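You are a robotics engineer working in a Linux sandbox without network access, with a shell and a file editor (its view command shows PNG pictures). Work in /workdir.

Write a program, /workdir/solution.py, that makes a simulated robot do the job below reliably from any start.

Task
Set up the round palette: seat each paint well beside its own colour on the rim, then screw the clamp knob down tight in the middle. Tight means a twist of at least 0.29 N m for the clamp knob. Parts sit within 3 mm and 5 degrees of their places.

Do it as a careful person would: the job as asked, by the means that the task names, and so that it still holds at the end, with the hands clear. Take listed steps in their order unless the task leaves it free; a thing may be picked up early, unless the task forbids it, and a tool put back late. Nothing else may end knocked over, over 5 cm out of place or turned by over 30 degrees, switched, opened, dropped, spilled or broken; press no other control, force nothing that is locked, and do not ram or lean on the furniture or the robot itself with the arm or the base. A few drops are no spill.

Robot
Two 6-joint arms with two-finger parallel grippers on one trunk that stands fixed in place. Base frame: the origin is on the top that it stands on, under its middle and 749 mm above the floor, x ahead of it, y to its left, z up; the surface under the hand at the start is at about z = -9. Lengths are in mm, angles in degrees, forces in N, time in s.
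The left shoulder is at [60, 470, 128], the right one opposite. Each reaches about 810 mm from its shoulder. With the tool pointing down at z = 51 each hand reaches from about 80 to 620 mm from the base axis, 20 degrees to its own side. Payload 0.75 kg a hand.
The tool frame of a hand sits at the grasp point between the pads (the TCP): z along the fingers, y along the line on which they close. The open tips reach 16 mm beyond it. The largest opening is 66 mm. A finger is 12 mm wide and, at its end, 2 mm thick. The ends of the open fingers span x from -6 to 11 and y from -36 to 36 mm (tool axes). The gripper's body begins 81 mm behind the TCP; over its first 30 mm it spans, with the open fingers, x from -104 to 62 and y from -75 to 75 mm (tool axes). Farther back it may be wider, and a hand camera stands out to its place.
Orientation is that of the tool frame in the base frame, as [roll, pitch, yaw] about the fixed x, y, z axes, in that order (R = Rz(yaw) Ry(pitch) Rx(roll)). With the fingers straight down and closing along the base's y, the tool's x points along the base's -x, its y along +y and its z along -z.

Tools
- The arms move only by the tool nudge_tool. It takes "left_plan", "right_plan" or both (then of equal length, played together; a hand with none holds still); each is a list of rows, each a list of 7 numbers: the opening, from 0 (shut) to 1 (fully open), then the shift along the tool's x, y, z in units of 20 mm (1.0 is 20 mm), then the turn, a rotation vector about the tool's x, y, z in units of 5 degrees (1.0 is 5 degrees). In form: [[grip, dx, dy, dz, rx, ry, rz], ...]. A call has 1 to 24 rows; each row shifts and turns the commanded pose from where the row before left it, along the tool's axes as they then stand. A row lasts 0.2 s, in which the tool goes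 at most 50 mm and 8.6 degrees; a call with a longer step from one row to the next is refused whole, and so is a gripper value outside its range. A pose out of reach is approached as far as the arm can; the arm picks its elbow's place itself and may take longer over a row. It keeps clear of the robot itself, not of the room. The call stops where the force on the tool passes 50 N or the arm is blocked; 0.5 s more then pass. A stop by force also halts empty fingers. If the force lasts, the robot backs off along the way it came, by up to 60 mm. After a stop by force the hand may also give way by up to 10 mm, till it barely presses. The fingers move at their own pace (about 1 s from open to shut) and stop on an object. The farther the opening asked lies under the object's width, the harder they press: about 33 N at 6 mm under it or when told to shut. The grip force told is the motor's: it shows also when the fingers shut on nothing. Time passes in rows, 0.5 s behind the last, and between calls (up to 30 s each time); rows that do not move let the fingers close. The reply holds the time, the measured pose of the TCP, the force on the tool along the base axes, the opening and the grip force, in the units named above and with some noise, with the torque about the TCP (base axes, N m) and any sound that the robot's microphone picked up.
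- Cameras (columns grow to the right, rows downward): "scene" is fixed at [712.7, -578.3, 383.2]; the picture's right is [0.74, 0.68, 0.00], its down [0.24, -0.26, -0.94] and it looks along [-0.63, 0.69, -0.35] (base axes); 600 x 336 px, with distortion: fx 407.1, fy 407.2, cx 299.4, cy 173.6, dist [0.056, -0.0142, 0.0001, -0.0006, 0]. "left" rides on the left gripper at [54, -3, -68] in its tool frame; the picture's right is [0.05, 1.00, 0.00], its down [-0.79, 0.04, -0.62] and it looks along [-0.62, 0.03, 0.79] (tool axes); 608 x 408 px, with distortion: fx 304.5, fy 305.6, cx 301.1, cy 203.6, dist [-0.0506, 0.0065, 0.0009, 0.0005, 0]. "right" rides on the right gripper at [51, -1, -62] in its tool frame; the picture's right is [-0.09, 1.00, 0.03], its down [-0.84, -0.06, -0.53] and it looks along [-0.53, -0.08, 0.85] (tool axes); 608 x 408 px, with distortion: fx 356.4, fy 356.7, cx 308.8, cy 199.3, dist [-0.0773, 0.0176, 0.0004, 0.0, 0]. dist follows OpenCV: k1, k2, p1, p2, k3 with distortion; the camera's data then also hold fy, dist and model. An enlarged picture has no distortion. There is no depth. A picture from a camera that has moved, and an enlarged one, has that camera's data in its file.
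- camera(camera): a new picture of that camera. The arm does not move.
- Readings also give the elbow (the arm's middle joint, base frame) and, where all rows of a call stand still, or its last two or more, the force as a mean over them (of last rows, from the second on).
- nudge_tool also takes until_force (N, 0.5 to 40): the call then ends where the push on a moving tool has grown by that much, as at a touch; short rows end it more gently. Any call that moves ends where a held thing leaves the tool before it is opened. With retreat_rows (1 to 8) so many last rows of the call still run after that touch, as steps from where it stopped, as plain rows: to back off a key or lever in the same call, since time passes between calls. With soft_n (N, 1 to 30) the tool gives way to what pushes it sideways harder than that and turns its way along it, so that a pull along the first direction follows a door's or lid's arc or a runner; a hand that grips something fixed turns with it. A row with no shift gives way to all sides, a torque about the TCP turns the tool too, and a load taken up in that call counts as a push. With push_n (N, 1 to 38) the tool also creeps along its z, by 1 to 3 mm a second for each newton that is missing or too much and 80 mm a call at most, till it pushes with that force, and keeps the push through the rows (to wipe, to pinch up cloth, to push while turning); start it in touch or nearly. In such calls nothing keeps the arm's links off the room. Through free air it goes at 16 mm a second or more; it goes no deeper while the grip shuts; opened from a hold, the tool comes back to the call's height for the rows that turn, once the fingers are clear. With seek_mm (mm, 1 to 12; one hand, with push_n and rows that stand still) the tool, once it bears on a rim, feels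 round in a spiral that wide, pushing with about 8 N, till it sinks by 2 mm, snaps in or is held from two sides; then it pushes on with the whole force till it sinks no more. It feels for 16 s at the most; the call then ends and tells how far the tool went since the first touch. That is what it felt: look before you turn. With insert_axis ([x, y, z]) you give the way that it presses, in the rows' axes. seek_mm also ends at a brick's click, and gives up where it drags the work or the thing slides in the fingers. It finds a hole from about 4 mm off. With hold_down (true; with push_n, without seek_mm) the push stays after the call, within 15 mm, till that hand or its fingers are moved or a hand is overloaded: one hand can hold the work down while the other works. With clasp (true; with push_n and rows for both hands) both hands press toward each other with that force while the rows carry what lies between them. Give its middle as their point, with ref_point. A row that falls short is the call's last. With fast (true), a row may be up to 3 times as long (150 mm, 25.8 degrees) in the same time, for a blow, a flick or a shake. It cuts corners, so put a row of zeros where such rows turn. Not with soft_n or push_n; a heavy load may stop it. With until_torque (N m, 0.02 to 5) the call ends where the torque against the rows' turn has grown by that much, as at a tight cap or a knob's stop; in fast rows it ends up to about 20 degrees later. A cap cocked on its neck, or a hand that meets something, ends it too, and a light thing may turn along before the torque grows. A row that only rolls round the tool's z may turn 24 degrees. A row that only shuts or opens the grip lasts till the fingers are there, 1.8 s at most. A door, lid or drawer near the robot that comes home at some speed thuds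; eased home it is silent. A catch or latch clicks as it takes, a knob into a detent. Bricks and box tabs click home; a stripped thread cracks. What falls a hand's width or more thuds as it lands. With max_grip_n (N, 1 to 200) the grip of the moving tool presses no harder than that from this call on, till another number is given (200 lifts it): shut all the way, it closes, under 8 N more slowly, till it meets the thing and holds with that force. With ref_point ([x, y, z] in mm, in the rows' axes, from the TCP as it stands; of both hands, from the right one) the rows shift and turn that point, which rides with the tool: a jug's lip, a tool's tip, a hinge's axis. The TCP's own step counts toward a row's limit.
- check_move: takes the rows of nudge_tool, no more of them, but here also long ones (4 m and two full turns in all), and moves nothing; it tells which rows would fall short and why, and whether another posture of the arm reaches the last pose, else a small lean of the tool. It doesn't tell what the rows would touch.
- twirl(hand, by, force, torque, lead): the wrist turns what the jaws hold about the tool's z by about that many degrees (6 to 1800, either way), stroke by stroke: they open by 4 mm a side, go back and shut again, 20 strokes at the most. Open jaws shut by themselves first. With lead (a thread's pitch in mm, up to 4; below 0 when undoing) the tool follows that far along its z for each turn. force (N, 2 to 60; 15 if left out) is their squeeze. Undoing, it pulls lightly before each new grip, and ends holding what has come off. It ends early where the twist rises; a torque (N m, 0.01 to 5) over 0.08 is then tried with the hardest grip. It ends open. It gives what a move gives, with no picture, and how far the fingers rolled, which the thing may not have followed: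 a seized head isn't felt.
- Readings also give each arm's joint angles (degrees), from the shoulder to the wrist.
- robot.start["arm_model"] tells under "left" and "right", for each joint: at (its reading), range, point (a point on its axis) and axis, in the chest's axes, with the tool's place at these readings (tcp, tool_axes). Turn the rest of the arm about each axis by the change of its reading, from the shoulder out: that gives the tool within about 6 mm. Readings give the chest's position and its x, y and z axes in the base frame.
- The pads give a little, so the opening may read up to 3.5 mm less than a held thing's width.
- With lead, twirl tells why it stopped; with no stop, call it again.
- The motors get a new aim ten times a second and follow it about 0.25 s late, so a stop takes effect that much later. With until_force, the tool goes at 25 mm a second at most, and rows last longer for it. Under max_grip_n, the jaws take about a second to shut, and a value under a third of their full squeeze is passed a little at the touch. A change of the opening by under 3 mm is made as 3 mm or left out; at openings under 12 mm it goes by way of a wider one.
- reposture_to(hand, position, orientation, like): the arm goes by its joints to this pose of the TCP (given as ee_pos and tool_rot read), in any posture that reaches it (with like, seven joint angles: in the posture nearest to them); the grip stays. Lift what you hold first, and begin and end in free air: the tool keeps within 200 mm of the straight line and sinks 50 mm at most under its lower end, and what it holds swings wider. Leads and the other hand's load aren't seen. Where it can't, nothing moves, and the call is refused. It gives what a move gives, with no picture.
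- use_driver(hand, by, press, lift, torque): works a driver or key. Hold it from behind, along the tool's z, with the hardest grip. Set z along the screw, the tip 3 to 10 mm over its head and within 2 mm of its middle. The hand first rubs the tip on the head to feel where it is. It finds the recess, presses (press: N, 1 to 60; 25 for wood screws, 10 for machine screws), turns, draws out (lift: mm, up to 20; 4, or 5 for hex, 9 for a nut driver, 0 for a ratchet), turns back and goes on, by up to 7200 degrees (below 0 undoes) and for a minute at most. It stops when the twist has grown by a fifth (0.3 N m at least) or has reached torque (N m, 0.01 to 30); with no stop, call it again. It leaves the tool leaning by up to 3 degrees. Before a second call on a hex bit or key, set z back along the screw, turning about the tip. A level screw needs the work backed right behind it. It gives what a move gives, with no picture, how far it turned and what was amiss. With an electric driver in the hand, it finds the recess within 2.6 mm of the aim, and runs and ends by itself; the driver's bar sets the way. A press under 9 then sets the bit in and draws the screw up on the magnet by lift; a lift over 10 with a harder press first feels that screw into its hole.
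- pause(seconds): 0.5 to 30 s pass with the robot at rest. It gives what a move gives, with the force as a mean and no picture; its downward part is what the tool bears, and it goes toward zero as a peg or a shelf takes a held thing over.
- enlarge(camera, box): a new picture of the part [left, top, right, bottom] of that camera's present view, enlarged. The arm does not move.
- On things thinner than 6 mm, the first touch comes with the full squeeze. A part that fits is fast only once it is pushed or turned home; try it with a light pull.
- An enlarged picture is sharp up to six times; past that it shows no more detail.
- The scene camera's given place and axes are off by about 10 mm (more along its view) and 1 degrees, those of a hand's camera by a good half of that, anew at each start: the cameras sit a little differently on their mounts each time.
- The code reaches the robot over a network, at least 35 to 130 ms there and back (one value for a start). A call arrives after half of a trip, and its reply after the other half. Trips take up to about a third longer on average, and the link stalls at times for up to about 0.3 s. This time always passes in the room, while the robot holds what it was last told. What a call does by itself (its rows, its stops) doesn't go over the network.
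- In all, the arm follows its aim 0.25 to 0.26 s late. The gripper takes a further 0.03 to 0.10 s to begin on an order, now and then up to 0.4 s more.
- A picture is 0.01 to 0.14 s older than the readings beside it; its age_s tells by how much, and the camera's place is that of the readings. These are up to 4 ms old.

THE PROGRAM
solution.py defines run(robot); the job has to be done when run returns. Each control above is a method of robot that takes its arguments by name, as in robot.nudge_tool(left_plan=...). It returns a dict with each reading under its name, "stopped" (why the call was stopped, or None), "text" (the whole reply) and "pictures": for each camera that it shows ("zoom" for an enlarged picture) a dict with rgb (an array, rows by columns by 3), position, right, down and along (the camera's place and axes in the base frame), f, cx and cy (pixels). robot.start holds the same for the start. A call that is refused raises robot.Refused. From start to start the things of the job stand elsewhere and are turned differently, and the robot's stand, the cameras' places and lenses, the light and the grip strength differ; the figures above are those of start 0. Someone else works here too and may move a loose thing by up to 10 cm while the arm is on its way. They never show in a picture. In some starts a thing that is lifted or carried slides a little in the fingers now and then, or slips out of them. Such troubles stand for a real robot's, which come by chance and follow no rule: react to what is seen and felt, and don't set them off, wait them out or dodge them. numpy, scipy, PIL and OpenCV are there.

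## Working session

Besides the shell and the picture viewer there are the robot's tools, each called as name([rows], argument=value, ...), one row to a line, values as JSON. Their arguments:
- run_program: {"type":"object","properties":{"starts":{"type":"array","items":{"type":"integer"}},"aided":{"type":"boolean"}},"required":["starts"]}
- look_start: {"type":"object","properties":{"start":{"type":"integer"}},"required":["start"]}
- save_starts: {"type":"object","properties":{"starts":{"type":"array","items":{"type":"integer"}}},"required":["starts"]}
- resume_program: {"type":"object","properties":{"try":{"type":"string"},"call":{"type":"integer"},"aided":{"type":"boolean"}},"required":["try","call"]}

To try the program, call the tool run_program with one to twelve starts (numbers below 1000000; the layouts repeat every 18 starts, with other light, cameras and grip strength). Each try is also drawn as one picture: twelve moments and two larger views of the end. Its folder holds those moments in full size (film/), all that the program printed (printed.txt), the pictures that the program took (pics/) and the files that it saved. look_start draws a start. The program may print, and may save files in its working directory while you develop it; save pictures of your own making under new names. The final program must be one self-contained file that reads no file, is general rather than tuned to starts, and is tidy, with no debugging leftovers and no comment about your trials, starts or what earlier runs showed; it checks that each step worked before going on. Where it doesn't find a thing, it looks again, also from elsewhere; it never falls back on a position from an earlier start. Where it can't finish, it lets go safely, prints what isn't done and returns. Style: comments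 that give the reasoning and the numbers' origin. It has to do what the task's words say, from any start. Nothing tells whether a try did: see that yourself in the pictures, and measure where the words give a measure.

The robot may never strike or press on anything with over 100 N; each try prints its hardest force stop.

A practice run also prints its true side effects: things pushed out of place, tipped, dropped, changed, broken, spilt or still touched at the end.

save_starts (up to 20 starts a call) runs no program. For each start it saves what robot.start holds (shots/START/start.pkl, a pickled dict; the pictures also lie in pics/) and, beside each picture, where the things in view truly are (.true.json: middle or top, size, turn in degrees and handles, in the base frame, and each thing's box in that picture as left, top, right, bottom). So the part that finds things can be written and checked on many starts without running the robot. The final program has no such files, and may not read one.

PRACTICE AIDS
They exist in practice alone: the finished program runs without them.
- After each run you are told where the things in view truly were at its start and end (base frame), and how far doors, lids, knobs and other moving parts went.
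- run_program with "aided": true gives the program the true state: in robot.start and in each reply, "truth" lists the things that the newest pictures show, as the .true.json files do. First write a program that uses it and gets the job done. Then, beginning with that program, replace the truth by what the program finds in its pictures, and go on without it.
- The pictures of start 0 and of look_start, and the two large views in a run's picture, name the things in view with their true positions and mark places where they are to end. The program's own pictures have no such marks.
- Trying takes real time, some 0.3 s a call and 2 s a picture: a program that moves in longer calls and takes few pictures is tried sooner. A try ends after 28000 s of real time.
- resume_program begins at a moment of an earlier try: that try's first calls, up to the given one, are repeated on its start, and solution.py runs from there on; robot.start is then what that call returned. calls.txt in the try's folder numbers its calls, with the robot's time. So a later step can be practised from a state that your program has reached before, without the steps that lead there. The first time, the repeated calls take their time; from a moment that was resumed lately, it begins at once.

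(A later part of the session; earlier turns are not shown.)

```bash
cd /workdir && cat src/f_hand.py src/g_things.py src/h_scene.py
```

```text
# ------------------------------------------------------------------------------------------
# A hand with its camera
# ------------------------------------------------------------------------------------------

Shot = collections.namedtuple("Shot", "hand picture readings gap")


def camera_pose(picture):
    axes = np.array([picture["right"], picture["down"], picture["along"]]).T
    return pose(picture["position"], turn_of(axes))


class Hand(Arm):
    def __init__(self, robot, side):
        super().__init__(robot, side)
        self.given_mount = self.mount = inverse(self.tool) @ camera_pose(robot.start["pictures"][side])
        self.cruise = 150.0     # the least height at which the tool travels; lowered once the table is known

    def shoot(self):
        picture = self.robot.camera(camera=self.side)["pictures"][self.side]
        # The arm creeps a little after a move; the camera's given place tells where it is by now.
        self.readings = self.chain.solve(camera_pose(picture) @ inverse(self.given_mount))
        picture["index"] = len(SHOTS); SHOTS.append(dict(side=self.side, readings=self.readings, gap=self.gap, tool=self.tool, mount=self.mount, png=cv2.imencode(".png", picture["rgb"])[1], pic={k: v for k, v in picture.items() if k != "rgb"}))  #D
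        return Shot(self, picture, self.readings, self.gap)

    def view(self, shot):
        tool = self.chain.forward(shot.readings + self.offsets)
        return View(shot.picture, tool @ self.mount).without(*(apply(tool, b) for b in finger_bodies(shot.gap)))

    def look(self):
        return self.view(self.shoot())

    def find_mount(self, shots):
        """Measure where the camera really sits, from the shot that shows the fingers best."""
        fits = [View(shot.picture, self.given_mount).fit(finger_edges(shot.gap), np.eye(4), (6, 6, 6, 0.3, 0.3, 0.3),
                                                        (20, 14, 8, 4, 2, 1)) for shot in shots]
        best = max(fits, key=lambda found: found.support)
        note("mount", self.side, best.frame, np.array([f.support for f in fits]) * 10)  #D
        if best.support < 0.6:
            raise Trouble(f"the {self.side} camera does not show its fingers")
        self.mount = inverse(best.frame) @ self.given_mount

    def viewpoint(self, point, height, twist=0.0, back=0.0):
        """A pose over the point, or as near as the arm reaches; the camera looks ahead of the fingers."""
        bearing = self.bearing(point)
        poses = (pointing_down(point + polar(-short, bearing, height) - polar(back, bearing + twist), bearing + twist)
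                 for short in range(0, 250, 10))
        return next(filter(self.reaches, poses), None)

    def shots_from(self, poses):
        """A shot from each of the poses that the arm can get to."""
        for target in poses:
            way = target is not None and self.route(target)
            if way:
                self.opening = FULL_GAP
                self.go(way)
                yield self.shoot()

    def above(self, tool):
        """The pose at cruising height over this one, drawn in if the arm is too short for that."""
        tool = shift(z=max(0, self.cruise - tool[2, 3])) @ tool
        return pose(polar(1.3 * min(0, self.chain.spare(tool) - 5), self.bearing(tool[:3, 3]))) @ tool

    def route(self, target):
        """A way to the target that passes over everything on the table, or None."""
        start = self.tool
        first, last = self.above(start), self.above(target)
        for stops in ([first, last], [first, self.station(330, 45, max(first[2, 3], last[2, 3])), last]):
            poses = (self.straight(start, first) + sum(map(self.swing, stops, stops[1:]), [])
                     + self.straight(last, target, 20))
            if min(map(mast_clearance, poses)) >= min(0, mast_clearance(start)) and self.allows(poses):
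                return poses
        return None

    def go(self, poses, touch=False):
        stopped = self.follow(poses, touch) if poses else "there is no clear way"
        if stopped:
            raise Trouble(f"the {self.side} arm did not get there: {stopped}")

    def travel(self, target):
        self.go(self.route(target))

    def move(self, target, step=10.0, touch=False):
        self.go(self.straight(self.tool, target, step), touch)

    def lower(self, target):
        """Come down to a pose. No joint reverses on the last 4 mm, which is then good to about 1 mm."""
        self.move(shift(z=4) @ target, 5)
        self.move(target, 3, touch=True)

    def rise(self, height):
        self.move(shift(z=height) @ self.tool, 6)

    def open(self):
        """Open the fingers enough to free whatever is between them."""
        self.grip(max(self.opening, min(self.gap + 14, FULL_GAP)))

    def withdraw(self):
        """Back out along the fingers, as far as the arm can."""
        if self.tool[2, 3] < self.cruise:
            poses = self.straight(self.tool, self.tool @ shift(z=-100), 15)
            self.follow(list(itertools.takewhile(lambda tool: self.reaches(tool, 0), poses)))

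    def park(self):
        """Out of the other arm's way, on this arm's own side."""
        home = self.station(260, 10, 250)
        if length(self.tool[:3, 3] - home[:3, 3]) > 30:
            self.travel(home)


def calibrate(hands, sightings):
    """Find the joints' zero errors and the kit's size from fits of a 190 mm palette to several shots.

    With the right values, every shot shows the palette level and in one place. Gives its pose, its
    size, and the scatter that is left as a multiple of the fits' own.
    """
    def seen(shot, in_camera, v):
        scaled = pose(in_camera[:3, 3] * v[12], turn_of(in_camera))
        offsets = v[:12].reshape(2, 6)[hands.index(shot.hand)]
        return shot.hand.chain.forward(shot.readings + offsets) @ shot.hand.mount @ scaled

    def errors(v):
        out = [v[:12] / np.tile([1, 0.6, 0.6, 2.7, 1.3, 2.4], 2)]      # the wrist's zeros are the least sure
        for shot, in_camera in sightings:
            error = inverse(pose(v[13:16], (0, 0, v[16]))) @ seen(shot, in_camera, v)
            error = error @ turn(z=-60 * round(yaw_of(error) / 60))     # the pockets are all alike
            out.append(parts_of(error) / [0.5, 0.5, length(in_camera[:3, 3]) / 200, 0.35, 0.35, 0.35])
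        return np.concatenate(out)

    start = np.r_[np.zeros(12), 1.0]
    first = seen(*sightings[0], start)
    best = least_squares(errors, np.r_[start, first[:3, 3], yaw_of(first)], x_scale="jac")
    for hand, offsets in zip(hands, best.x[:12].reshape(2, 6)):
        hand.offsets = offsets
    return pose(best.x[13:16], (0, 0, best.x[16])), best.x[12], np.std(best.fun[12:])
# ------------------------------------------------------------------------------------------
# The loose parts: how each is seen and gripped
# ------------------------------------------------------------------------------------------

# The tool's pose in the thing's frame, and how much less welcome it is than the best grasp.
Grasp = collections.namedtuple("Grasp", "tool cost")


def tip_drop(lean):
    """How far a leaning fingertip's corner lies below its middle; the tip is 10.4 mm wide."""
    return 5.2 * abs(np.sin(np.radians(lean)))


class Well:
    """A paint well. Seated wells leave no room between them, so it is pinched by one wall."""

    opening, release = 22.0, 16.0       # the gap on the way to the wall, and on letting go
    widths = (0.8, 7.0)                 # the gap reads within these while the wall is held

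    def __init__(self, kit, frame, colour):
        self.kit, self.colour = kit, colour
        self.frame = self.origin = frame
        self.height, self.body, self.outline = kit.well_height, kit.well_body, kit.well_strip.points
        self.name = "a well"
        self.home = self.pocket = None      # the pocket where it belongs, and the one it sits in

    def grasps(self):
        """The curved wall is free in any pocket. A side wall and a lean serve to reach farther."""
        corners = self.kit.corners
        walls = ((corners[3], 90, 0), (corners[:2].mean(0), -30, 25), (corners[-2:].mean(0), 30, 25))
        for (point, heading, cost), flip, lean in itertools.product(walls, (0, 180), (0, 12, -12, 22, -22, 32, -32)):
            depth = self.kit.paint_depth - 2 - tip_drop(lean)       # the tips stay 2 mm over the paint
            yield Grasp(pointing_down(point - [0, 0, depth], heading + flip, lean) @ pose(-FINGERTIP), cost + abs(lean))

    def fit(self, view, guess, spread, pivot=np.eye(4)):
        found = fit_well(view, self.kit, guess, spread, pivot)
        mark(view, self.kit.well(view.eye(found.frame)), found)  #D
        if found.support > 0.7:
            self.colour += well_tint(view, self.kit, found.frame)
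        return found

    def hue_error(self, colour):
        return np.abs(np.angle(colour / self.colour, deg=True))

    def resembles(self, rgb):
        return np.minimum(np.abs(chroma(rgb + 10)), 0.6) * (self.hue_error(chroma(rgb)) < 20)

    def find(self, view, around, half):
        """What may be this well, the likeliest first: by its hue and by where it was last seen."""
        wells = sorted(find_wells(view, self.kit, around, half),
                       key=lambda w: self.hue_error(w[1]) + min(distance(w[0].frame, self.frame) / 3, 10))
        return [found for found, colour in wells if self.hue_error(colour) < 20]


class Knob:
    """The clamp knob, gripped across its head."""

    name = "the clamp knob"
    opening, release = 50.0, 42.0

    def __init__(self, kit, frame):
        self.kit, self.height = kit, 0.0
        self.frame = self.origin = frame
        self.widths = (2 * kit.head_radius - 8, 2 * kit.head_radius + 4)
        angles = np.arange(0, 360, 15)
        self.outline = polar(kit.head_radius, angles, kit.knob_height)
        self.body = np.r_[polar(kit.flange_radius, angles), self.outline]

    def grasp(self, heading, lean=0.0, clear=3.0):
        """The tips stay `clear` mm over the flange, and the head lies mid-pad, 2 mm along the tool's x."""
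        tips = [0, 0, self.kit.flange_height + clear + tip_drop(lean)]
        return pointing_down(tips, heading, lean) @ shift(-2, 0, -FINGERTIP[2])

    def grasps(self):
        for heading, lean in itertools.product(range(0, 360, 30), (0, 12, -12, 22, -22, 32, -32)):
            yield Grasp(self.grasp(heading, lean), 2 * abs(lean))

    def fit(self, view, guess, spread, pivot=np.eye(4)):
        found = fit_knob(view, self.kit, guess, spread, pivot)
        mark(view, self.kit.knob(view.eye(found.frame)), found)  #D
        return found

    def resembles(self, rgb):
        return np.exp(-rgb.max(-1) / 50)

    def find(self, view, around, half):
        return find_knobs(view, self.kit, around, half)


def find_askew(view, thing, around, half):
    """A thing that has fallen on or against something, the best fit first.

    Wherever its colour shows, it is sought at several heights and on planes of several slopes.
    """
    grid = plan_grid(around, int(half / 4), 4)
    likeness = cv2.GaussianBlur(thing.resembles(view.sample(view.rgb, grid)) * view.sample(view.clear, grid), (0, 0), 3)
    slopes = np.r_[np.zeros((1, 3)), polar(18, range(0, 360, 60)), polar(36, range(0, 360, 36))]
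    fits = []
    for _ in range(3):
        i, j = np.unravel_index(likeness.argmax(), likeness.shape)
        cv2.circle(likeness, (int(j), int(i)), 9, 0, -1)
        ray = view.frame[:3, 3] - grid[i, j]
        for height, slope in itertools.product((4, 19, 34), slopes):
            plane = pose(grid[i, j] + ray * height / ray[2], slope)
            fits += [thing.fit(view, plane @ found.frame, (4, 4, 4, 5, 5, 4))
                     for found in thing.find(view.relative_to(plane), np.zeros(3), 18)]
    return sorted((found for found in fits if found.support > 0.7), key=lambda found: -found.support * found.shown)
# ------------------------------------------------------------------------------------------
# Keeping track of what is where
# ------------------------------------------------------------------------------------------

# Stations (radius, swing to the middle, twist) from which the two cameras cover all that the arms
# reach, and further ones for when something is missed.
SURVEY = [(230, 15, 0), (230, 30, 45), (380, 15, 45), (380, 45, 120), (340, 72, 0)]
SECOND_SURVEY = [(260, 30, 120), (320, 45, 0), (320, 45, -45), (260, 45, -120), (300, 10, -45), (430, 50, 0)]
TABLE = -9.0        # the table's height as the task gives it, good to a centimetre
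TRAY = 6.0          # how much higher a thing stands on a tray


class Scene:
    def __init__(self, hands):
        self.hands = hands
        self.kit, self.table = Kit(), TABLE
        self.palette = self.knob = None
        self.pockets = None     # for each paint, the pocket beside its colour
        self.wells = []

    @property
    def things(self):
        return self.wells + [self.knob]

    def seat(self, pocket):
        return self.palette @ self.kit.seat(pocket)

    def stud(self):
        return apply(self.palette, [0, 0, self.kit.stud_top])

    def use(self, hand):
        """Give this hand the table to itself."""
        hand.other.park()
        return hand

    def ground(self, view):
        """Where the camera's axis meets the level midway between table and trays."""
        place, axis = view.frame[:3, 3], view.frame[:3, 2]
        return place + axis * (self.table + TRAY / 2 - place[2]) / axis[2]

    def tour(self, hand, stations):
        return self.use(hand).shots_from([hand.station(radius, inward, 300, twist, 12)
                                          for radius, inward, twist in stations])

    def survey(self):
        """Find everything, and measure the cameras' and the arms' errors on the way."""
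        shots = []
        for hand in self.hands:
            own = list(self.tour(hand, SURVEY))
            hand.find_mount(own)
            shots += own
        for stations in (SECOND_SURVEY, SURVEY, None):
            try:
                if self.palette is None:
                    self.measure_palette(shots)
                return self.find_parts([shot.hand.view(shot) for shot in shots])
            except Trouble as trouble:
                if not stations:
                    raise
                print(f"Looking again: {trouble}")
                shots += [shot for hand in self.hands for shot in self.tour(hand, stations)]

    def measure_palette(self, shots):
        """Look at the palette from four postures of each arm: that tells its size and calibrates them."""
        rim = np.array([0, 0, self.kit.rim_height])
        views = (shot.hand.view(shot) for shot in shots[::-1])
        fits = (find_palette(view, self.kit, self.ground(view) + rim, 330) for view in views)
        found = next((found for found in fits if found and found.shown > 0.5), None)
        if not found:
            raise Trouble("the palette is not to be seen")
        sightings = []
        for hand in self.hands[::-1]:
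            middle = np.r_[found.frame[:2, 3], self.table] + rim
            postures = ((200, 0, 30), (110, 90, 0), (70, -20, 0), (110, -90, 0), (150, 45, 30), (150, -45, 30))
            own = []
            for shot in self.use(hand).shots_from(hand.viewpoint(middle, *posture) for posture in postures):
                view = hand.view(shot)
                again = find_palette(view, self.kit, middle, 150)
                if again:
                    mark(view, self.kit.palette, again)  #D
                    found, middle[:2] = again, again.frame[:2, 3]
                    own.append((shot, inverse(view.frame) @ found.frame))
                if len(own) == 4:
                    break
            if len(own) < 3:
                raise Trouble(f"the {hand.side} camera made out the palette only {len(own)} times")
            sightings += own
        palette, size, scatter = calibrate(self.hands, sightings)
        note("calibrated", len(sightings), palette, size * 190, scatter, self.hands[0].offsets, self.hands[1].offsets)  #D
        if scatter > 2.5:
            for hand in self.hands:
                hand.offsets = np.zeros(6)
            raise Trouble("the pictures do not agree on where the palette is")
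        self.palette, self.kit = palette, Kit(size)
        self.table = palette[2, 3] - self.kit.rim_height
        for hand in self.hands:
            hand.cruise = self.stud()[2] + 46       # a held well passes 15 mm over the stud
        # Glare can wash out a patch of the rim, so the colour wheel is read as a whole.
        tints = sum(rim_tints(shot.hand.view(shot), self.kit, palette) for shot, _ in sightings)
        wheels = [(first + way * np.arange(6)) % 6 for first in range(6) for way in (1, -1)]
        self.pockets = min(wheels, key=lambda wheel: wheel_error(tints[wheel]))

    def find_parts(self, views):
        kit = self.kit
        wells = distinct([well for view in views
                          for well in find_wells(view, kit, self.ground(view) + [0, 0, kit.well_height], 330)])
        knobs = [knob for view in views for knob in find_knobs(view, kit, self.ground(view), 330)]
        for f, c in wells: note("well", f.frame, f.support, f.shown, np.angle(c, deg=True), abs(c))  #D
        for f, _ in distinct([(f, 0) for f in knobs]): note("knob", f.frame, f.support, f.shown)  #D
        if len(wells) < 6 or not knobs:
            raise Trouble(f"{len(wells)} of the six wells and {'the' if knobs else 'no'} knob were seen")
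        chosen, _ = linear_sum_assignment([hue_errors(colour) - 40 * found.support * found.shown
                                           for found, colour in wells])
        self.wells = [Well(kit, level(wells[k][0].frame), wells[k][1]) for k in chosen]
        self.knob = Knob(kit, level(max(knobs, key=lambda found: found.support * found.shown).frame))
        self.name_wells()

    def name_wells(self):
        """Each paint occurs once, so neighbouring hues are told apart by their order."""
        _, paints = linear_sum_assignment([hue_errors(well.colour) ** 2 for well in self.wells])
        for well, paint in zip(self.wells, paints):
            well.name, well.home = f"the {PAINTS[paint]} well", self.pockets[paint]

    def seated(self):
        return [well for well in self.wells if well.pocket is not None]

    def without_loose(self, view):
        """The view less the knob and the loose wells, where they may hide a part of the palette."""
        return view.without(*(apply(thing.frame, thing.body) for thing in self.things if thing not in self.seated()
                              and distance(thing.frame, self.palette) < self.kit.radius + 40))

    def see_palette(self, view):
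        """Bring the palette's pose up to date. Tells whether the view shows it."""
        kit, seated, view = self.kit, self.seated(), self.without_loose(view)

        def fit(guess):     # seated wells hide the ribs, and stand in for them
            seats = [kit.seat(well.pocket) for well in seated]
            bare = view.without(*(apply(guess @ seat, kit.well_body) for seat in seats))
            edges = sum((kit.seated_well(view.eye(guess @ seat)).moved(seat) for seat in seats),
                        kit.palette[bare.shows(apply(guess, kit.palette.points))])
            result = view.fit(edges, level(guess), (3, 3, 1, 0.4, 0.4, 1.5))
            return result._replace(shown=result.shown * len(edges.points) / len(kit.palette.points))

        def evidence(result):       # a short arc of the rim fits at any yaw, so the number of edges counts
            return (result.support - 0.3) * result.shown

        found = fit(self.palette)
        note("  palette", inverse(level(self.palette)) @ found.frame, found.support, found.shown)  #D
        if found.support < 0.6:         # it may have been pushed or turned
            ring = view.fit(kit.ring, level(self.palette), (10, 10, 2, 0.5, 0.5, 0.1), (14, 8, 5, 3)).frame
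            guesses = [ring @ turn(z=angle) for angle in range(-24, 25, 6)]
            anew = find_palette(view, kit, self.palette[:3, 3], 150)
            if anew:
                guesses.append(anew.frame)
            # All six pockets look alike, so the colours have to tell which is which.
            moved = max((fit(min((guess @ turn(z=angle) for angle in range(0, 360, 60)),
                                 key=lambda frame: wheel_error(rim_tints(view, kit, frame)[self.pockets])))
                         for guess in guesses), key=evidence)
            note("  palette anew", inverse(level(self.palette)) @ moved.frame, moved.support, moved.shown)  #D
            if moved.support > found.support + 0.1 and evidence(moved) > evidence(found):
                found = moved
        mark(view, kit.palette, found)  #D
        if found.support < 0.4:
            return False
        self.palette = found.frame
        for well in seated:
            well.frame = self.seat(well.pocket)
        return True

    def views_of(self, point, height, back):
        """Views of a point from four sides, first by the hand that is nearer to it."""
        for hand in sorted(self.hands, key=lambda hand: length(point - hand.tool[:3, 3])):
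            poses = (hand.viewpoint(point, height, twist, back) for twist in (0, 90, 160, -90))
            yield from map(hand.view, self.use(hand).shots_from(poses))

    def palette_views(self):
        yield from filter(self.see_palette, self.views_of(self.palette[:3, 3], 100, 35))
        raise Trouble("the palette is no longer to be seen")

    def adopt(self, thing, fits):
        """Take the first of these fits that is not simply another thing. Tells whether there is one."""
        for found in fits:
            if all(length(found.frame[:3, 3] - other.frame[:3, 3]) > 18 for other in self.things if other is not thing):
                note("  spot", thing.name, inverse(thing.frame) @ found.frame, found.support, found.shown, len(fits))  #D
                # A small tilt is the fit's error: what stands on the table or a tray is level.
                thing.frame = level(found.frame) if tilt_of(found.frame) < 6 else found.frame
                return True
        return False

    def spot(self, thing, view, around, half):
        """Bring a thing's pose up to date, if it shows in its old place or on the level round a point."""
        fits = thing.find(view, np.r_[around[:2], self.table + TRAY / 2 + thing.height], half)
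        in_place = thing.fit(view, thing.frame, (6, 6, 4, 1, 1, 4))
        rivals = [found.support for found in fits if distance(found.frame, in_place.frame) < 20]
        if in_place.support > max(rivals, default=0.7) - 0.03 and in_place.shown > 0.5:
            fits.insert(0, in_place)
        return self.adopt(thing, fits)

    def search(self, thing):
        """Look for a thing round where it was last seen, then all over the table."""
        place = np.r_[thing.frame[:2, 3], self.table + thing.height]
        for view in self.views_of(place, 150, 20):
            known = [apply(other.frame, other.outline) for other in self.things
                     if other is not thing and distance(other.frame, thing.frame) < 200]
            if self.adopt(thing, find_askew(view.without(*known, margin=1), thing, place, 160)):
                return
        views = [hand.view(shot) for hand in self.hands for shot in self.tour(hand, SURVEY + SECOND_SURVEY)]
        fits = [found for view in views for found in thing.find(view, self.ground(view) + [0, 0, thing.height], 330)]
        if not self.adopt(thing, sorted(fits, key=lambda found: -found.support * found.shown)):
            raise Trouble(f"{thing.name} is nowhere to be seen right side up")

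    def obstacles(self, thing):
        """Points along the tops of all the other things."""
        rim = polar(np.array([[0.77], [0.88], [1]]) * self.kit.radius, np.arange(0, 360, 4)).reshape(-1, 3)
        return np.concatenate([apply(other.frame, other.outline) for other in self.things if other is not thing]
                              + [apply(self.palette, rim), [self.stud()]])
```

```bash
cd /workdir && cat src/c_view.py src/d_shapes.py src/e_find.py; cat src/dev.py src/exp_drop.py
```

```text
# ------------------------------------------------------------------------------------------
# Pictures, and fitting a shape's edges to them
# ------------------------------------------------------------------------------------------

# Layers of a picture: greatest channel, least channel, their difference, and saturation.
BRIGHT, WHITE, VIVID, PURE = range(4)


class Edges:
    """Sample points on a shape's edges, in its own frame.

    The layer falls off in the direction `across`. With a width, the point lies in the middle of
    a strip that wide, and the layer falls off on both sides.
    """

    FIELDS = ("points", "along", "across", "layer", "width")

    def __init__(self, points, along, across, layer, width=0.0):
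        self.points = np.asarray(points, float)
        self.along = np.broadcast_to(along, self.points.shape)
        self.across = np.broadcast_to(across, self.points.shape)
        self.layer = np.broadcast_to(layer, len(self.points))
        self.width = np.broadcast_to(width, len(self.points))

    def __add__(self, other):
        return Edges(*(np.concatenate([getattr(self, f), getattr(other, f)]) for f in self.FIELDS))

    def __getitem__(self, which):
        return Edges(*(getattr(self, f)[which] for f in self.FIELDS))

    def moved(self, frame):
        rotation = frame[:3, :3].T
        return Edges(apply(frame, self.points), self.along @ rotation, self.across @ rotation, self.layer, self.width)

    def beside(self, distance, layer, sign=1, z=0.0):
        """Plain edges that run this far across from these."""
        return Edges(self.points + distance * self.across + [0, 0, z], self.along, sign * self.across, layer)

    @staticmethod
    def circle(radius, z, angles, layer, outward=1):
        return Edges(polar(radius, angles, z), polar(1, angles + 90), polar(outward, angles), layer)

    @staticmethod
    def line(start, end, count, layer, width=0.0, across=None):
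        start, end = np.asarray(start, float), np.asarray(end, float)
        along = (end - start) / length(end - start)
        points = start + np.outer((np.arange(count) + 0.5) / count, end - start)
        return Edges(points, along, np.cross(along, [0, 0, 1]) if across is None else across, layer, width)


class View:
    """A hand camera's picture, with the camera's pose and a mask of what is not hidden."""

    def __init__(self, picture, frame):
        self.frame = frame
        self.index = picture.get("index", -1)  #D
        self.focal = np.array([picture["f"], picture.get("fy", picture["f"])])
        self.middle = np.array([picture["cx"], picture["cy"]])
        self.distortion = picture.get("dist", np.zeros(5))
        self.rgb = cv2.GaussianBlur(picture["rgb"].astype(np.float32), (0, 0), 0.7)
        most, least = self.rgb.max(2), self.rgb.min(2)
        # Dividing by the surroundings makes a contrast the same in light and shade; the offsets
        # keep the grain in dark parts from counting.
        light, pale = (cv2.GaussianBlur(layer, (0, 0), 14) for layer in (most, least))
        self.layers = np.dstack([most / (light + 20), least / (pale + 40), (most - least) / (light + 20),
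                                 (most - least) / (most + 12)])
        self.clear = np.ones(most.shape, np.uint8)

    def project(self, points):
        p = apply(inverse(self.frame), points)
        xy = p[..., :2] / np.maximum(p[..., 2:], 1.0)
        x, y = xy[..., 0], xy[..., 1]
        k1, k2, p1, p2, k3 = self.distortion
        r2 = np.minimum(x * x + y * y, 2.5)     # the lens model holds within the picture only
        radial = 1 + r2 * (k1 + r2 * (k2 + r2 * k3))
        bent = np.stack([x * radial + 2 * p1 * x * y + p2 * (r2 + 2 * x * x),
                         y * radial + 2 * p2 * x * y + p1 * (r2 + 2 * y * y)], -1)
        return np.clip(bent * self.focal + self.middle, -5000, 5000)

    def sample(self, image, points):
        """The image's values where an array of points (rows x columns x 3) shows; 0 outside."""
        return cv2.remap(image, self.project(points).astype(np.float32), None, cv2.INTER_LINEAR)

    def without(self, *bodies, margin=3):
        """A copy of this view in which whatever lies behind these convex bodies counts as hidden."""
        other = copy.copy(self)
        other.clear = self.clear.copy()
        for corners in bodies:
            hull = cv2.convexHull(np.round(self.project(corners)).astype(np.int32))
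            cv2.fillConvexPoly(other.clear, hull, 0)
            cv2.polylines(other.clear, [hull], True, 0, 2 * margin)
        return other

    def relative_to(self, frame):
        other = copy.copy(self)
        other.frame = inverse(frame) @ self.frame
        return other

    def shows(self, points):
        return self.sample(self.clear, points[None])[0] > 0

    def eye(self, frame):
        return apply(inverse(frame), self.frame[:3, 3])

    def pixel_size(self, point):
        return length(np.asarray(point) - self.frame[:3, 3]) / self.focal[0]

    def contrast(self, edges, frame, offsets, blur):
        """Each edge's contrast at these offsets across it, and whether that spot can be seen."""
        half = edges.width[:, None] / 2
        rows = np.arange(len(half))

        def spots(more):
            return apply(frame, edges.points[:, None] + edges.across[:, None] * (offsets + more)[..., None])

        def value(more):
            return self.sample(self.layers, spots(more))[rows, :, edges.layer]

        inner = np.where(half > 0, np.maximum(half - blur, 0), -blur)
        fall, rise = value(inner) - value(half + blur), value(-inner) - value(-half - blur)
        strip = np.sqrt(np.maximum(fall, 0) * np.maximum(rise, 0))
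        clear = self.clear.astype(np.float32)
        seen = np.minimum(self.sample(clear, spots(half + blur)), self.sample(clear, spots(-half - blur))) > 0.99
        return np.where(half > 0, strip, fall) * seen, seen

    def match(self, edges, frame, reach):
        """Seek each edge within reach (mm). Gives those found, their pixels, and how many showed."""
        pixel = self.pixel_size(apply(frame, edges.points.mean(0)))
        reach = max(reach, 2.5 * pixel)
        steps = int(min(reach / (0.5 * pixel), 24))
        offsets = np.linspace(-reach, reach, 2 * steps + 1)
        contrast, seen = self.contrast(edges, frame, offsets, max(1.2 * pixel, reach / steps))
        inside = contrast[:, 1:-1]
        peaks = (inside >= contrast[:, :-2]) & (inside > contrast[:, 2:]) & seen[:, :-2] & seen[:, 2:]
        best = 1 + np.argmax(peaks * inside * (1 - 0.6 * (offsets[1:-1] / reach) ** 2), axis=1)
        rows = np.arange(len(best))
        before, top, after = (contrast[rows, best + k] for k in (-1, 0, 1))
        found = peaks[rows, best - 1] & (top > 0.045) & seen[:, steps]      # grain stays under 0.045
        exact = offsets[best] + reach / steps * (after - before) / np.maximum(4 * top - 2 * before - 2 * after, 1e-6)
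        pixels = self.project(apply(frame, edges.points + edges.across * exact[:, None]))
        return edges[found], pixels[found], int(seen[:, steps].sum())

    def misses(self, edges, frame, pixels):
        """How many pixels the edges lie beside where they were found."""
        at = self.project(apply(frame, edges.points))
        along = self.project(apply(frame, edges.points + edges.along)) - at
        off = pixels - at
        return (along[:, 0] * off[:, 1] - along[:, 1] * off[:, 0]) / (length(along) + 1e-9)

    def fit(self, edges, guess, spread, reaches=(6, 4, 2.5, 1.5, 1.2), begin=None):
        """The pose near the guess at which the edges lie on the picture's.

        `spread` is how far off the guess may be: shifts and turns along its own x, y and z.
        """
        if not len(edges.points):
            return Fit(guess, 0.0, 0.0)
        spread = np.asarray(spread, float)
        change = np.zeros(6) if begin is None else parts_of(inverse(guess) @ begin) / spread

        def placed(v):
            return guess @ pose((v * spread)[:3], (v * spread)[3:])

        for reach in reaches:
            found, pixels, shown = self.match(edges, placed(change), reach)
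            if len(pixels) < 8:
                return Fit(guess, 0.0, shown / len(edges.points))
            pixel = self.pixel_size(apply(placed(change), found.points.mean(0)))
            for tolerance in np.maximum(np.array([0.5, 0.25, 0.2]) * reach / pixel, 0.7):
                miss = self.misses(found, placed(change), pixels)
                slope = np.stack([self.misses(found, placed(change + 0.01 * e), pixels) - miss
                                  for e in np.eye(6)], 1) / 0.01
                weighted = slope.T / (1 + (miss / tolerance) ** 2)
                change -= np.linalg.solve(weighted @ slope + np.eye(6), weighted @ miss + change)
        close = np.abs(self.misses(found, placed(change), pixels)) < max(1.0, 0.6 / pixel)
        return Fit(placed(change), close.sum() / max(shown, 1), shown / len(edges.points))

    def search(self, edges, around, half, yaws, count=1, step=1.5):
        """The best few level poses of a flat shape within half (mm) of a point, by trying all."""
        rim = int(length(edges.points[:, :2]).max() / step) + 2
        inner = int(half / step)
        grid = plan_grid(around, inner + rim, step)
        plan = cv2.GaussianBlur(self.sample(self.layers, grid)[..., edges.layer[0]], (0, 0), 0.6)
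        clear = cv2.erode(self.sample(self.clear, grid), np.ones((7, 7), np.uint8))
        size = 2 * inner + 1

        @functools.cache
        def strength(direction):
            down, right = polar(2.0, direction)[:2]
            fall, rise = (plan - cv2.warpAffine(plan, np.array([[1, 0, k * right], [0, 1, k * down]]), None)
                          for k in (-1, 1))
            # The cap makes a whole faint outline count for more than a few strong edges.
            edge = np.clip(np.minimum(fall, rise) if edges.width[0] else fall - rise, 0, 0.2) / 0.2
            return cv2.GaussianBlur(cv2.dilate(edge * clear, np.ones((3, 3), np.uint8)), (0, 0), 0.8)

        scores = np.zeros((len(yaws), size, size), np.float32)
        for score, yaw in zip(scores, yaws):
            corners = np.round(apply(turn(z=yaw), edges.points)[:, :2] / step).astype(int) + rim
            directions = np.degrees(np.arctan2(edges.across[:, 1], edges.across[:, 0])) + yaw
            for (i, j), direction in zip(corners, np.round(directions / 20) % 18 * 20):
                score += strength(direction)[i:i + size, j:j + size]
        best, found = scores.max(0) / len(edges.points), []
        while len(found) < count and best.max() > 0.25:
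            i, j = np.unravel_index(best.argmax(), best.shape)
            found.append(pose(grid[i + rim, j + rim], (0, 0, yaws[scores[:, i, j].argmax()])))
            cv2.circle(best, (int(j), int(i)), int(6 / step), 0, -1)
        return found


def plan_grid(around, half, step):
    """A level grid of points, half steps to each side; rows run along x, columns along y."""
    ticks = np.arange(-half, half + 1) * step
    return np.stack(np.meshgrid(ticks, ticks, [0.0], indexing="ij"), -1)[:, :, 0] + around


# support: the part of the edges in sight that were found; shown: the part that was in sight
Fit = collections.namedtuple("Fit", "frame support shown")
# ------------------------------------------------------------------------------------------
# Shapes. The numbers are proportions measured in close pictures, for a palette 190 mm across;
# the kit's real size is measured anew and multiplies them all.
# ------------------------------------------------------------------------------------------

# A finger's outline from the hand camera, in the tool's frame with the jaws shut: down its near
# outer ridge, along the end of its tip, and up its far inner ridge.
FINGER = np.array([[13.4, 13.9, -11.8], [8.5, 0, 16.2], [-1.9, -0.1, 16.2], [-13.5, 3.1, -15.8]])
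FINGERTIP = np.array([3.3, 0.0, 16.2])      # the middle of the tip's end


def finger_edges(gap):
    edges = []
    for side in (-1, 1):
        ridge, near, far, back = (FINGER + [0, gap / 2, 0]) * [1, side, 1]
        edges += [Edges.line(ridge, near, 24, BRIGHT, across=[-1, 0, 0])[:-1],
                  Edges.line(near, far, 10, BRIGHT, across=[0, side, 0])[1:],
                  Edges.line(far, back, 24, BRIGHT, across=[0, side, 0])]
    return sum(edges[1:], edges[0])


def finger_bodies(gap):
    """Convex pieces that together cover the fingers as the hand camera sees them."""
    blade = np.r_[FINGER, [[15.5, 21, -26], [-22, 5, -40], [-22, 5, -55], [15, 25, -55]]]
    root = np.array([[14.5, 15, -22], [14.5, 29, -22], [19, 30, -35], [19, 30, -55], [-10, 15, -55]])
    return [(body + [0, gap / 2, 0]) * [1, side, 1] for side in (-1, 1) for body in (blade, root)]


class Kit:
    """The shapes of the palette, a well and the knob, at a given size.

    The palette's frame is at its middle, level with the rim, with a pocket along x. A well's is in
    the middle of its top, x towards the curved wall. The knob's is in the middle of its underside.
    """

    def __init__(self, size=1.0):
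        s = self.size = size
        self.radius, self.rim_height, self.pocket_depth = 95 * s, 24.7 * s, 8.7 * s
        self.stud_top = 23.4 * s
        self.well_height, self.wall, self.paint_depth = 22.2 * s, 3.2 * s, 9 * s
        self.seat_radius = 43.6 * s
        self.flange_radius, self.flange_height = 25.3 * s, 7 * s
        self.head_radius, self.knob_height = 14.6 * s, 22.4 * s

        # The printed ring is bright against the grey dish, and vivid against its white margin.
        angles = np.arange(2.0, 360, 4)
        painted = angles[np.abs((angles + 30) % 60 - 30) < 23]
        self.ring = (Edges.circle(70.7 * s, 0, angles, BRIGHT, -1) + Edges.circle(93.25 * s, 0, angles[::2], BRIGHT)
                     + Edges.circle(71.65 * s, 0, painted, VIVID, -1) + Edges.circle(92.6 * s, 0, painted, VIVID))
        ribs = [Edges.line(polar(22 * s, a, -1.2 * s), polar(66 * s, a, -1.2 * s), 10, BRIGHT, 2 * s)
                for a in range(30, 360, 60)]
        gaps = [Edges.line(polar(73 * s, a + k * 4.7), polar(91 * s, a + k * 4.7), 3, VIVID, across=polar(k, a - 90))
                for a in range(30, 360, 60) for k in (-1, 1)]
        self.palette = sum(ribs + gaps, self.ring + Edges.circle(11.6 * s, 9 * s, angles[::5], BRIGHT))

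        # The middle line of a well's wall, whose top is whiter than anything beside it.
        half = np.array([[-23.27, -7.73, 0], [15.93, -30.23, 0], [21.54, -15.5, 0]])
        self.corners = np.r_[half, [[23.27, 0, 0]], half[::-1] * [1, -1, 1]] * s
        strips = []
        for a, b in zip(self.corners, np.roll(self.corners, -1, 0)):
            inset = 2 * (b - a) / length(b - a)
            strips.append(Edges.line(a + inset, b - inset, int(length(b - a) / s / 2.5) - 1, WHITE, self.wall))
        self.well_strip = sum(strips[1:], strips[0])
        self.well_top = self.well_strip.beside(-self.wall / 2, WHITE, -1) + self.well_strip.beside(self.wall / 2, WHITE)
        self.well_body = np.r_[self.corners * 1.08, self.corners * 1.08 - [0, 0, self.well_height]]

    def seat(self, pocket):
        """A seated well's pose in the palette's frame."""
        return turn(z=60 * pocket) @ shift(self.seat_radius, 0, self.well_height - self.pocket_depth)

    def shows_in_well(self, points, eye, margin):
        """Which of these points inside a well its walls do not hide from the eye."""
        at_top = points + (eye - points) * points[:, 2:] / (points[:, 2:] - eye[2])
        beyond = np.einsum("pkd,kd->pk", at_top[:, None] - self.well_strip.points, self.well_strip.across)
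        return np.all(beyond < -self.wall / 2 - margin, axis=1)

    def paint(self, eye, grazing=0.0):
        """The paint's outline from this point of the well's frame: the near walls cut it off."""
        strip = self.well_strip
        behind = np.sum((strip.points - eye) * strip.across, 1) - self.wall / 2
        level_line = strip[behind > grazing * eye[2]].beside(-self.wall / 2, PURE, z=-self.paint_depth)
        return (strip[behind < 0].beside(-self.wall / 2 - 0.15, PURE)
                + level_line[self.shows_in_well(level_line.points, eye, 0)])

    def well(self, eye):
        # On a wall that is seen within 9 degrees of edge on, the paint's level merges with the wall's top.
        return self.paint(eye, grazing=0.15) + self.well_top

    def seated_well(self, eye):
        """Those edges of a well's top beside which no white wall shows."""
        strip = self.well_strip[::2]
        far = np.sum((strip.points - eye) * strip.across, 1) > 0
        return strip[far].beside(self.wall / 2, WHITE) + strip[~far].beside(-self.wall / 2 - 0.15, PURE)

    def knob(self, eye):
        """The knob's dark outline as seen from this point of its own frame."""
        angles = np.arange(0.0, 360, 5)
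        low, middle, high = 3 * self.size, 5 * self.size, self.knob_height
        near = polar(1, angles) @ eye > self.flange_radius      # there the flange's lower edge shows
        flange = Edges.circle(self.flange_radius, np.where(near, low, middle), angles, BRIGHT, -1)
        head = Edges.circle(self.head_radius, high, angles, BRIGHT, -1)

        def radius_at(points, z):       # how far from the axis the line of sight passes at height z
            return length((eye + (points - eye) * ((z - eye[2]) / (points[:, 2] - eye[2]))[:, None])[:, :2])

        return (flange[np.minimum(radius_at(flange.points, high), radius_at(flange.points, high / 2))
                       > self.head_radius + 1]
                + head[radius_at(head.points, middle) > self.flange_radius + 1])
# ------------------------------------------------------------------------------------------
# Finding the things in a picture
# ------------------------------------------------------------------------------------------

# The paints in the order of the colour wheel, with their hues in degrees.
PAINTS = ("scarlet", "gamboge", "lemon yellow", "phthalo blue", "ultramarine", "permanent rose")
HUES = np.array([6, 41, 56, 213, 239, 346])


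def chroma(rgb):
    """Colour as a complex number: its angle is the hue and its size the saturation."""
    return rgb @ np.exp(2j * np.pi * np.arange(3) / 3) / (rgb.max(-1) + 1e-6)


def tint(colours, whites):
    """The chroma of these pixels, judged against white ones beside them; 0 if too few show."""
    if len(colours) < 5 or len(whites) < 3:
        return 0j
    return chroma(np.median(colours, 0) / (np.median(whites, 0) + 1))


def hue_errors(colour):
    """How many degrees this chroma's hue lies from each of the paints'."""
    return np.abs(wrap(np.degrees(np.angle(colour)) - HUES))


def wheel_error(colours):
    """How badly six chromas match the six paints in order; pale ones count less."""
    return sum(abs(colour) * hue_errors(colour)[paint] for paint, colour in enumerate(colours))


def colours_at(view, points):
    points = points.reshape(1, -1, 3)
    return view.sample(view.rgb, points)[view.sample(view.clear, points) > 0] if points.size else []


def rim_tints(view, kit, palette):
    """The chroma of the rim beside each of the six pockets."""
    def patch(angles):
        return colours_at(view, apply(palette, polar(np.array([[77], [82], [87]]) * kit.size, angles)))

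    whites = patch(np.arange(30, 360, 60))
    return np.array([tint(patch(60 * k + np.arange(-18, 19, 4)), whites) for k in range(6)])


def well_tint(view, kit, well):
    """The chroma of a well's paint."""
    points = plan_grid([0, 0, -kit.paint_depth], 10, 3).reshape(-1, 3)
    shown = kit.shows_in_well(points, view.eye(well), 2) & kit.shows_in_well(points, np.array([0, 0, 1e6]), 2)
    return tint(colours_at(view, apply(well, points[shown])), colours_at(view, apply(well, kit.well_strip.points)))


def find_palette(view, kit, around, half):
    """The palette within half (mm) of a point, with any one of its pockets along x, or None."""
    step = 3.0
    rim = int(kit.radius / step)
    grid = plan_grid(around, int(half / step) + rim, step)
    colour = chroma(view.sample(view.rgb, grid) + 20) * view.sample(view.clear, grid)
    # The rim is a colour wheel: nothing else has a hue that goes once round along a ring.
    place = plan_grid(0, rim, step) @ [1, 1j, 0]
    ring = np.exp(1j * np.angle(place)) * (np.abs(np.abs(place) - 82 * kit.size) < 12)
    score = np.maximum(*(np.abs(fftconvolve(colour, kernel, "same")) for kernel in (ring, ring.conj())))
    guess = pose(grid[np.unravel_index(score.argmax(), score.shape)])
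    guess = view.fit(kit.ring, guess, (15, 15, 20, 3, 3, 0.1), (18, 12, 8, 5, 3)).frame
    # The white gaps between the colours lie beside the ribs.
    circle = apply(guess, polar(np.array([[78], [82], [86]]) * kit.size, np.arange(360)))
    vivid = np.where(view.sample(view.clear, circle), view.sample(view.layers, circle)[..., VIVID], np.nan).mean(0)
    dip = np.minimum(np.roll(vivid, 8), np.roll(vivid, -8)) - (np.roll(vivid, 2) + np.roll(vivid, -2)) / 2
    gap = np.nan_to_num(dip).reshape(6, 60).sum(0).argmax()
    found = view.fit(kit.palette, guess @ turn(z=gap - 30), (10, 10, 20, 3, 3, 3), (4, 2.5, 1.5, 1.2))
    paints = {hue_errors(c).argmin() for c in rim_tints(view, kit, found.frame) if abs(c) > 0.3}
    return found if found.support > 0.45 and len(paints) >= 3 else None


def fit_well(view, kit, guess, spread, pivot=np.eye(4)):
    """First the paint alone, which cannot slip to a wrong edge; then the walls as well.

    The spread counts along the axes of the pivot, a pose in the well's frame. The paint tells a
    tilt poorly, and other colours may lie near it, so the first pass gets more freedom only as needed.
    """
    back, fits = inverse(pivot), []
    for reaches, freedom in (((2.5, 1.8), (1, 1, 0.05, 0.05, 0.05, 1)), ((7, 4, 2.5), (1, 1, 1, 0.05, 0.05, 1)),
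                             ((7, 4, 2.5), 1)):
        rough = view.fit(kit.paint(view.eye(guess)).moved(back), guess @ pivot,
                         np.multiply(spread, freedom), reaches).frame
        fine = view.fit(kit.well(view.eye(rough @ back)).moved(back), guess @ pivot, spread, (1.8, 1.3, 1.0), rough)
        fits.append(fine._replace(frame=fine.frame @ back))
        if fine.support > 0.93:
            break
    return max(fits, key=lambda found: found.support)


def find_wells(view, kit, around, half):
    """The upright wells within half (mm) of a point, each as a fit and the chroma of its paint."""
    def paint_in(well):
        colour = well_tint(view, kit, well)
        return colour if abs(colour) > 0.3 and hue_errors(colour).min() < 16 else None

    wells = []
    for guess in view.search(kit.well_strip[::2], around, half, np.arange(0, 360, 8), 1 + int(half / 20)):
        if paint_in(guess):
            found = fit_well(view, kit, guess, (8, 8, 6, 3, 3, 6))
            if found.support > 0.62 and found.shown > 0.55 and paint_in(found.frame):
                wells.append((found, paint_in(found.frame)))
    return distinct(wells)


def distinct(wells):
    """Of several sightings of one well, the best, with their chromas summed. Wells are over 32 mm apart."""
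    kept = []
    for found, _ in sorted(wells, key=lambda well: -well[0].support * well[0].shown):
        if all(distance(found.frame, other.frame) > 32 for other, _ in kept):
            kept.append((found, sum(colour for same, colour in wells if distance(same.frame, found.frame) <= 32)))
    return kept


def fit_knob(view, kit, guess, spread, pivot=np.eye(4)):
    found = view.fit(kit.knob(view.eye(guess)).moved(inverse(pivot)), guess @ pivot, spread)
    return found._replace(frame=found.frame @ inverse(pivot))


def find_knobs(view, kit, around, half):
    """What may be the knob within half (mm) of a point, the best first: dark discs with no colour."""
    disc = Edges.circle(kit.flange_radius, 0, np.arange(0, 360, 10), BRIGHT, -1)
    fits = []
    for guess in view.search(disc, around, half, [0], 1 + int(half / 20)):
        found = fit_knob(view, kit, guess, (6, 6, 4, 0.7, 0.7, 0.1))
        inside, outside = (colours_at(view, apply(found.frame, polar(kit.flange_radius * np.c_[radii], range(0, 360, 15))))
                           for radii in ([0.2, 0.5, 0.8], [1.3, 1.6]))
        if found.support > 0.55 and found.shown > 0.6 and len(inside) and len(outside):
            darkness = np.percentile(inside.max(1), 80) / np.median(outside.max(1))
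            if darkness < 1 and np.median(np.abs(chroma(inside + 20))) < 0.25:
                fits.append(found)
    return sorted(fits, key=lambda found: -found.support * found.shown)
np.set_printoptions(suppress=True,linewidth=220,precision=1,floatmode='fixed')
import pickle
SHOTS=[];OUT=open('notes.txt','w')
def six(T): return np.r_[T[:3,3],turn_of(T)]
def note(*a):
    print(file=OUT,flush=True,*[f'[{len(SHOTS)-1}]']+[('%.2f'%x if isinstance(x,(float,np.floating)) else six(x) if getattr(x,'shape',0)==(4,4) else x) for x in a])
MARKS=[]
def mark(view,edges,fit):
    MARKS.append((getattr(view,'index',-1),view.project(apply(fit.frame,edges.points)).astype(np.float32)))
_run=run
LOG=[];MOVES=[]
class Spy:
    def __init__(s,r): s.r=r;s.start=r.start;s.Refused=r.Refused
    def __getattr__(s,n):
        def f(**k):
            o=getattr(s.r,n)(**k)
            if n not in('camera',): LOG.append((n,k,{a:b for a,b in o.items() if a!='pictures'},len(SHOTS)))
            return o
        return f
def run(robot):
    try: _run(Spy(robot))
    except Trouble as e: print(e)
    finally: pickle.dump(dict(shots=SHOTS,marks=MARKS,log=LOG,moves=MOVES,start={k:v for k,v in robot.start.items() if k!='pictures'}),open('dbg.pkl','wb'))
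def truth(hand):
    t={x['name']:x for x in hand.reply.get('truth',[])}
    if 'clamp knob' not in t or 'round palette' not in t: return [np.nan,np.nan]
    return [(t['round palette']['yaw']-t['clamp knob']['yaw'])%360,t['round palette']['yaw']]
class Dropper:
    def __init__(s, r):
        s.r = r; s.start = r.start; s.Refused = r.Refused; s.done = set(); s.job = None
        s.rng = np.random.default_rng(int(abs(r.start['left_ee_pos'][0] * 10 + r.start['right_ee_pos'][1] * 1000)))
    def __getattr__(s, n): return getattr(s.r, n)
    def nudge_tool(s, **k):
        j = s.job; key = j.hand.side + '_plan'
        if j.load is not None and id(j.load) not in s.done and len(k.get(key, [])) > 7 and not j.on_stud:
            s.done.add(id(j.load)); rows = [list(r) for r in k[key]]; n = int(s.rng.integers(2, len(rows) + 1))
            rows = rows[:n]; rows[-1][0] = (j.hand.gap + 16) / 66
            o = dict(s.r.nudge_tool(**{key: rows})); p = s.r.pause(seconds=1.5)
            t = [x for x in p.get('truth', []) if j.load.name.split()[1] in x['name']]
            note('DROP', j.load.name, n, len(k[key]), [(x['centre'], x['tilt']) for x in t])
            o['stopped'] = 'x'
            return o
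        return s.r.nudge_tool(**k)
def _run(robot):
    robot = Dropper(robot)
    job = robot.job = Job(robot)
    job.setbacks = -7
    job.attempt(job.work)
    job.clear_away()
    job.report()
_print = print
def print(*a, **k):
    if k or not str(a[0]).endswith(': x'): _print(*a, **k)
```

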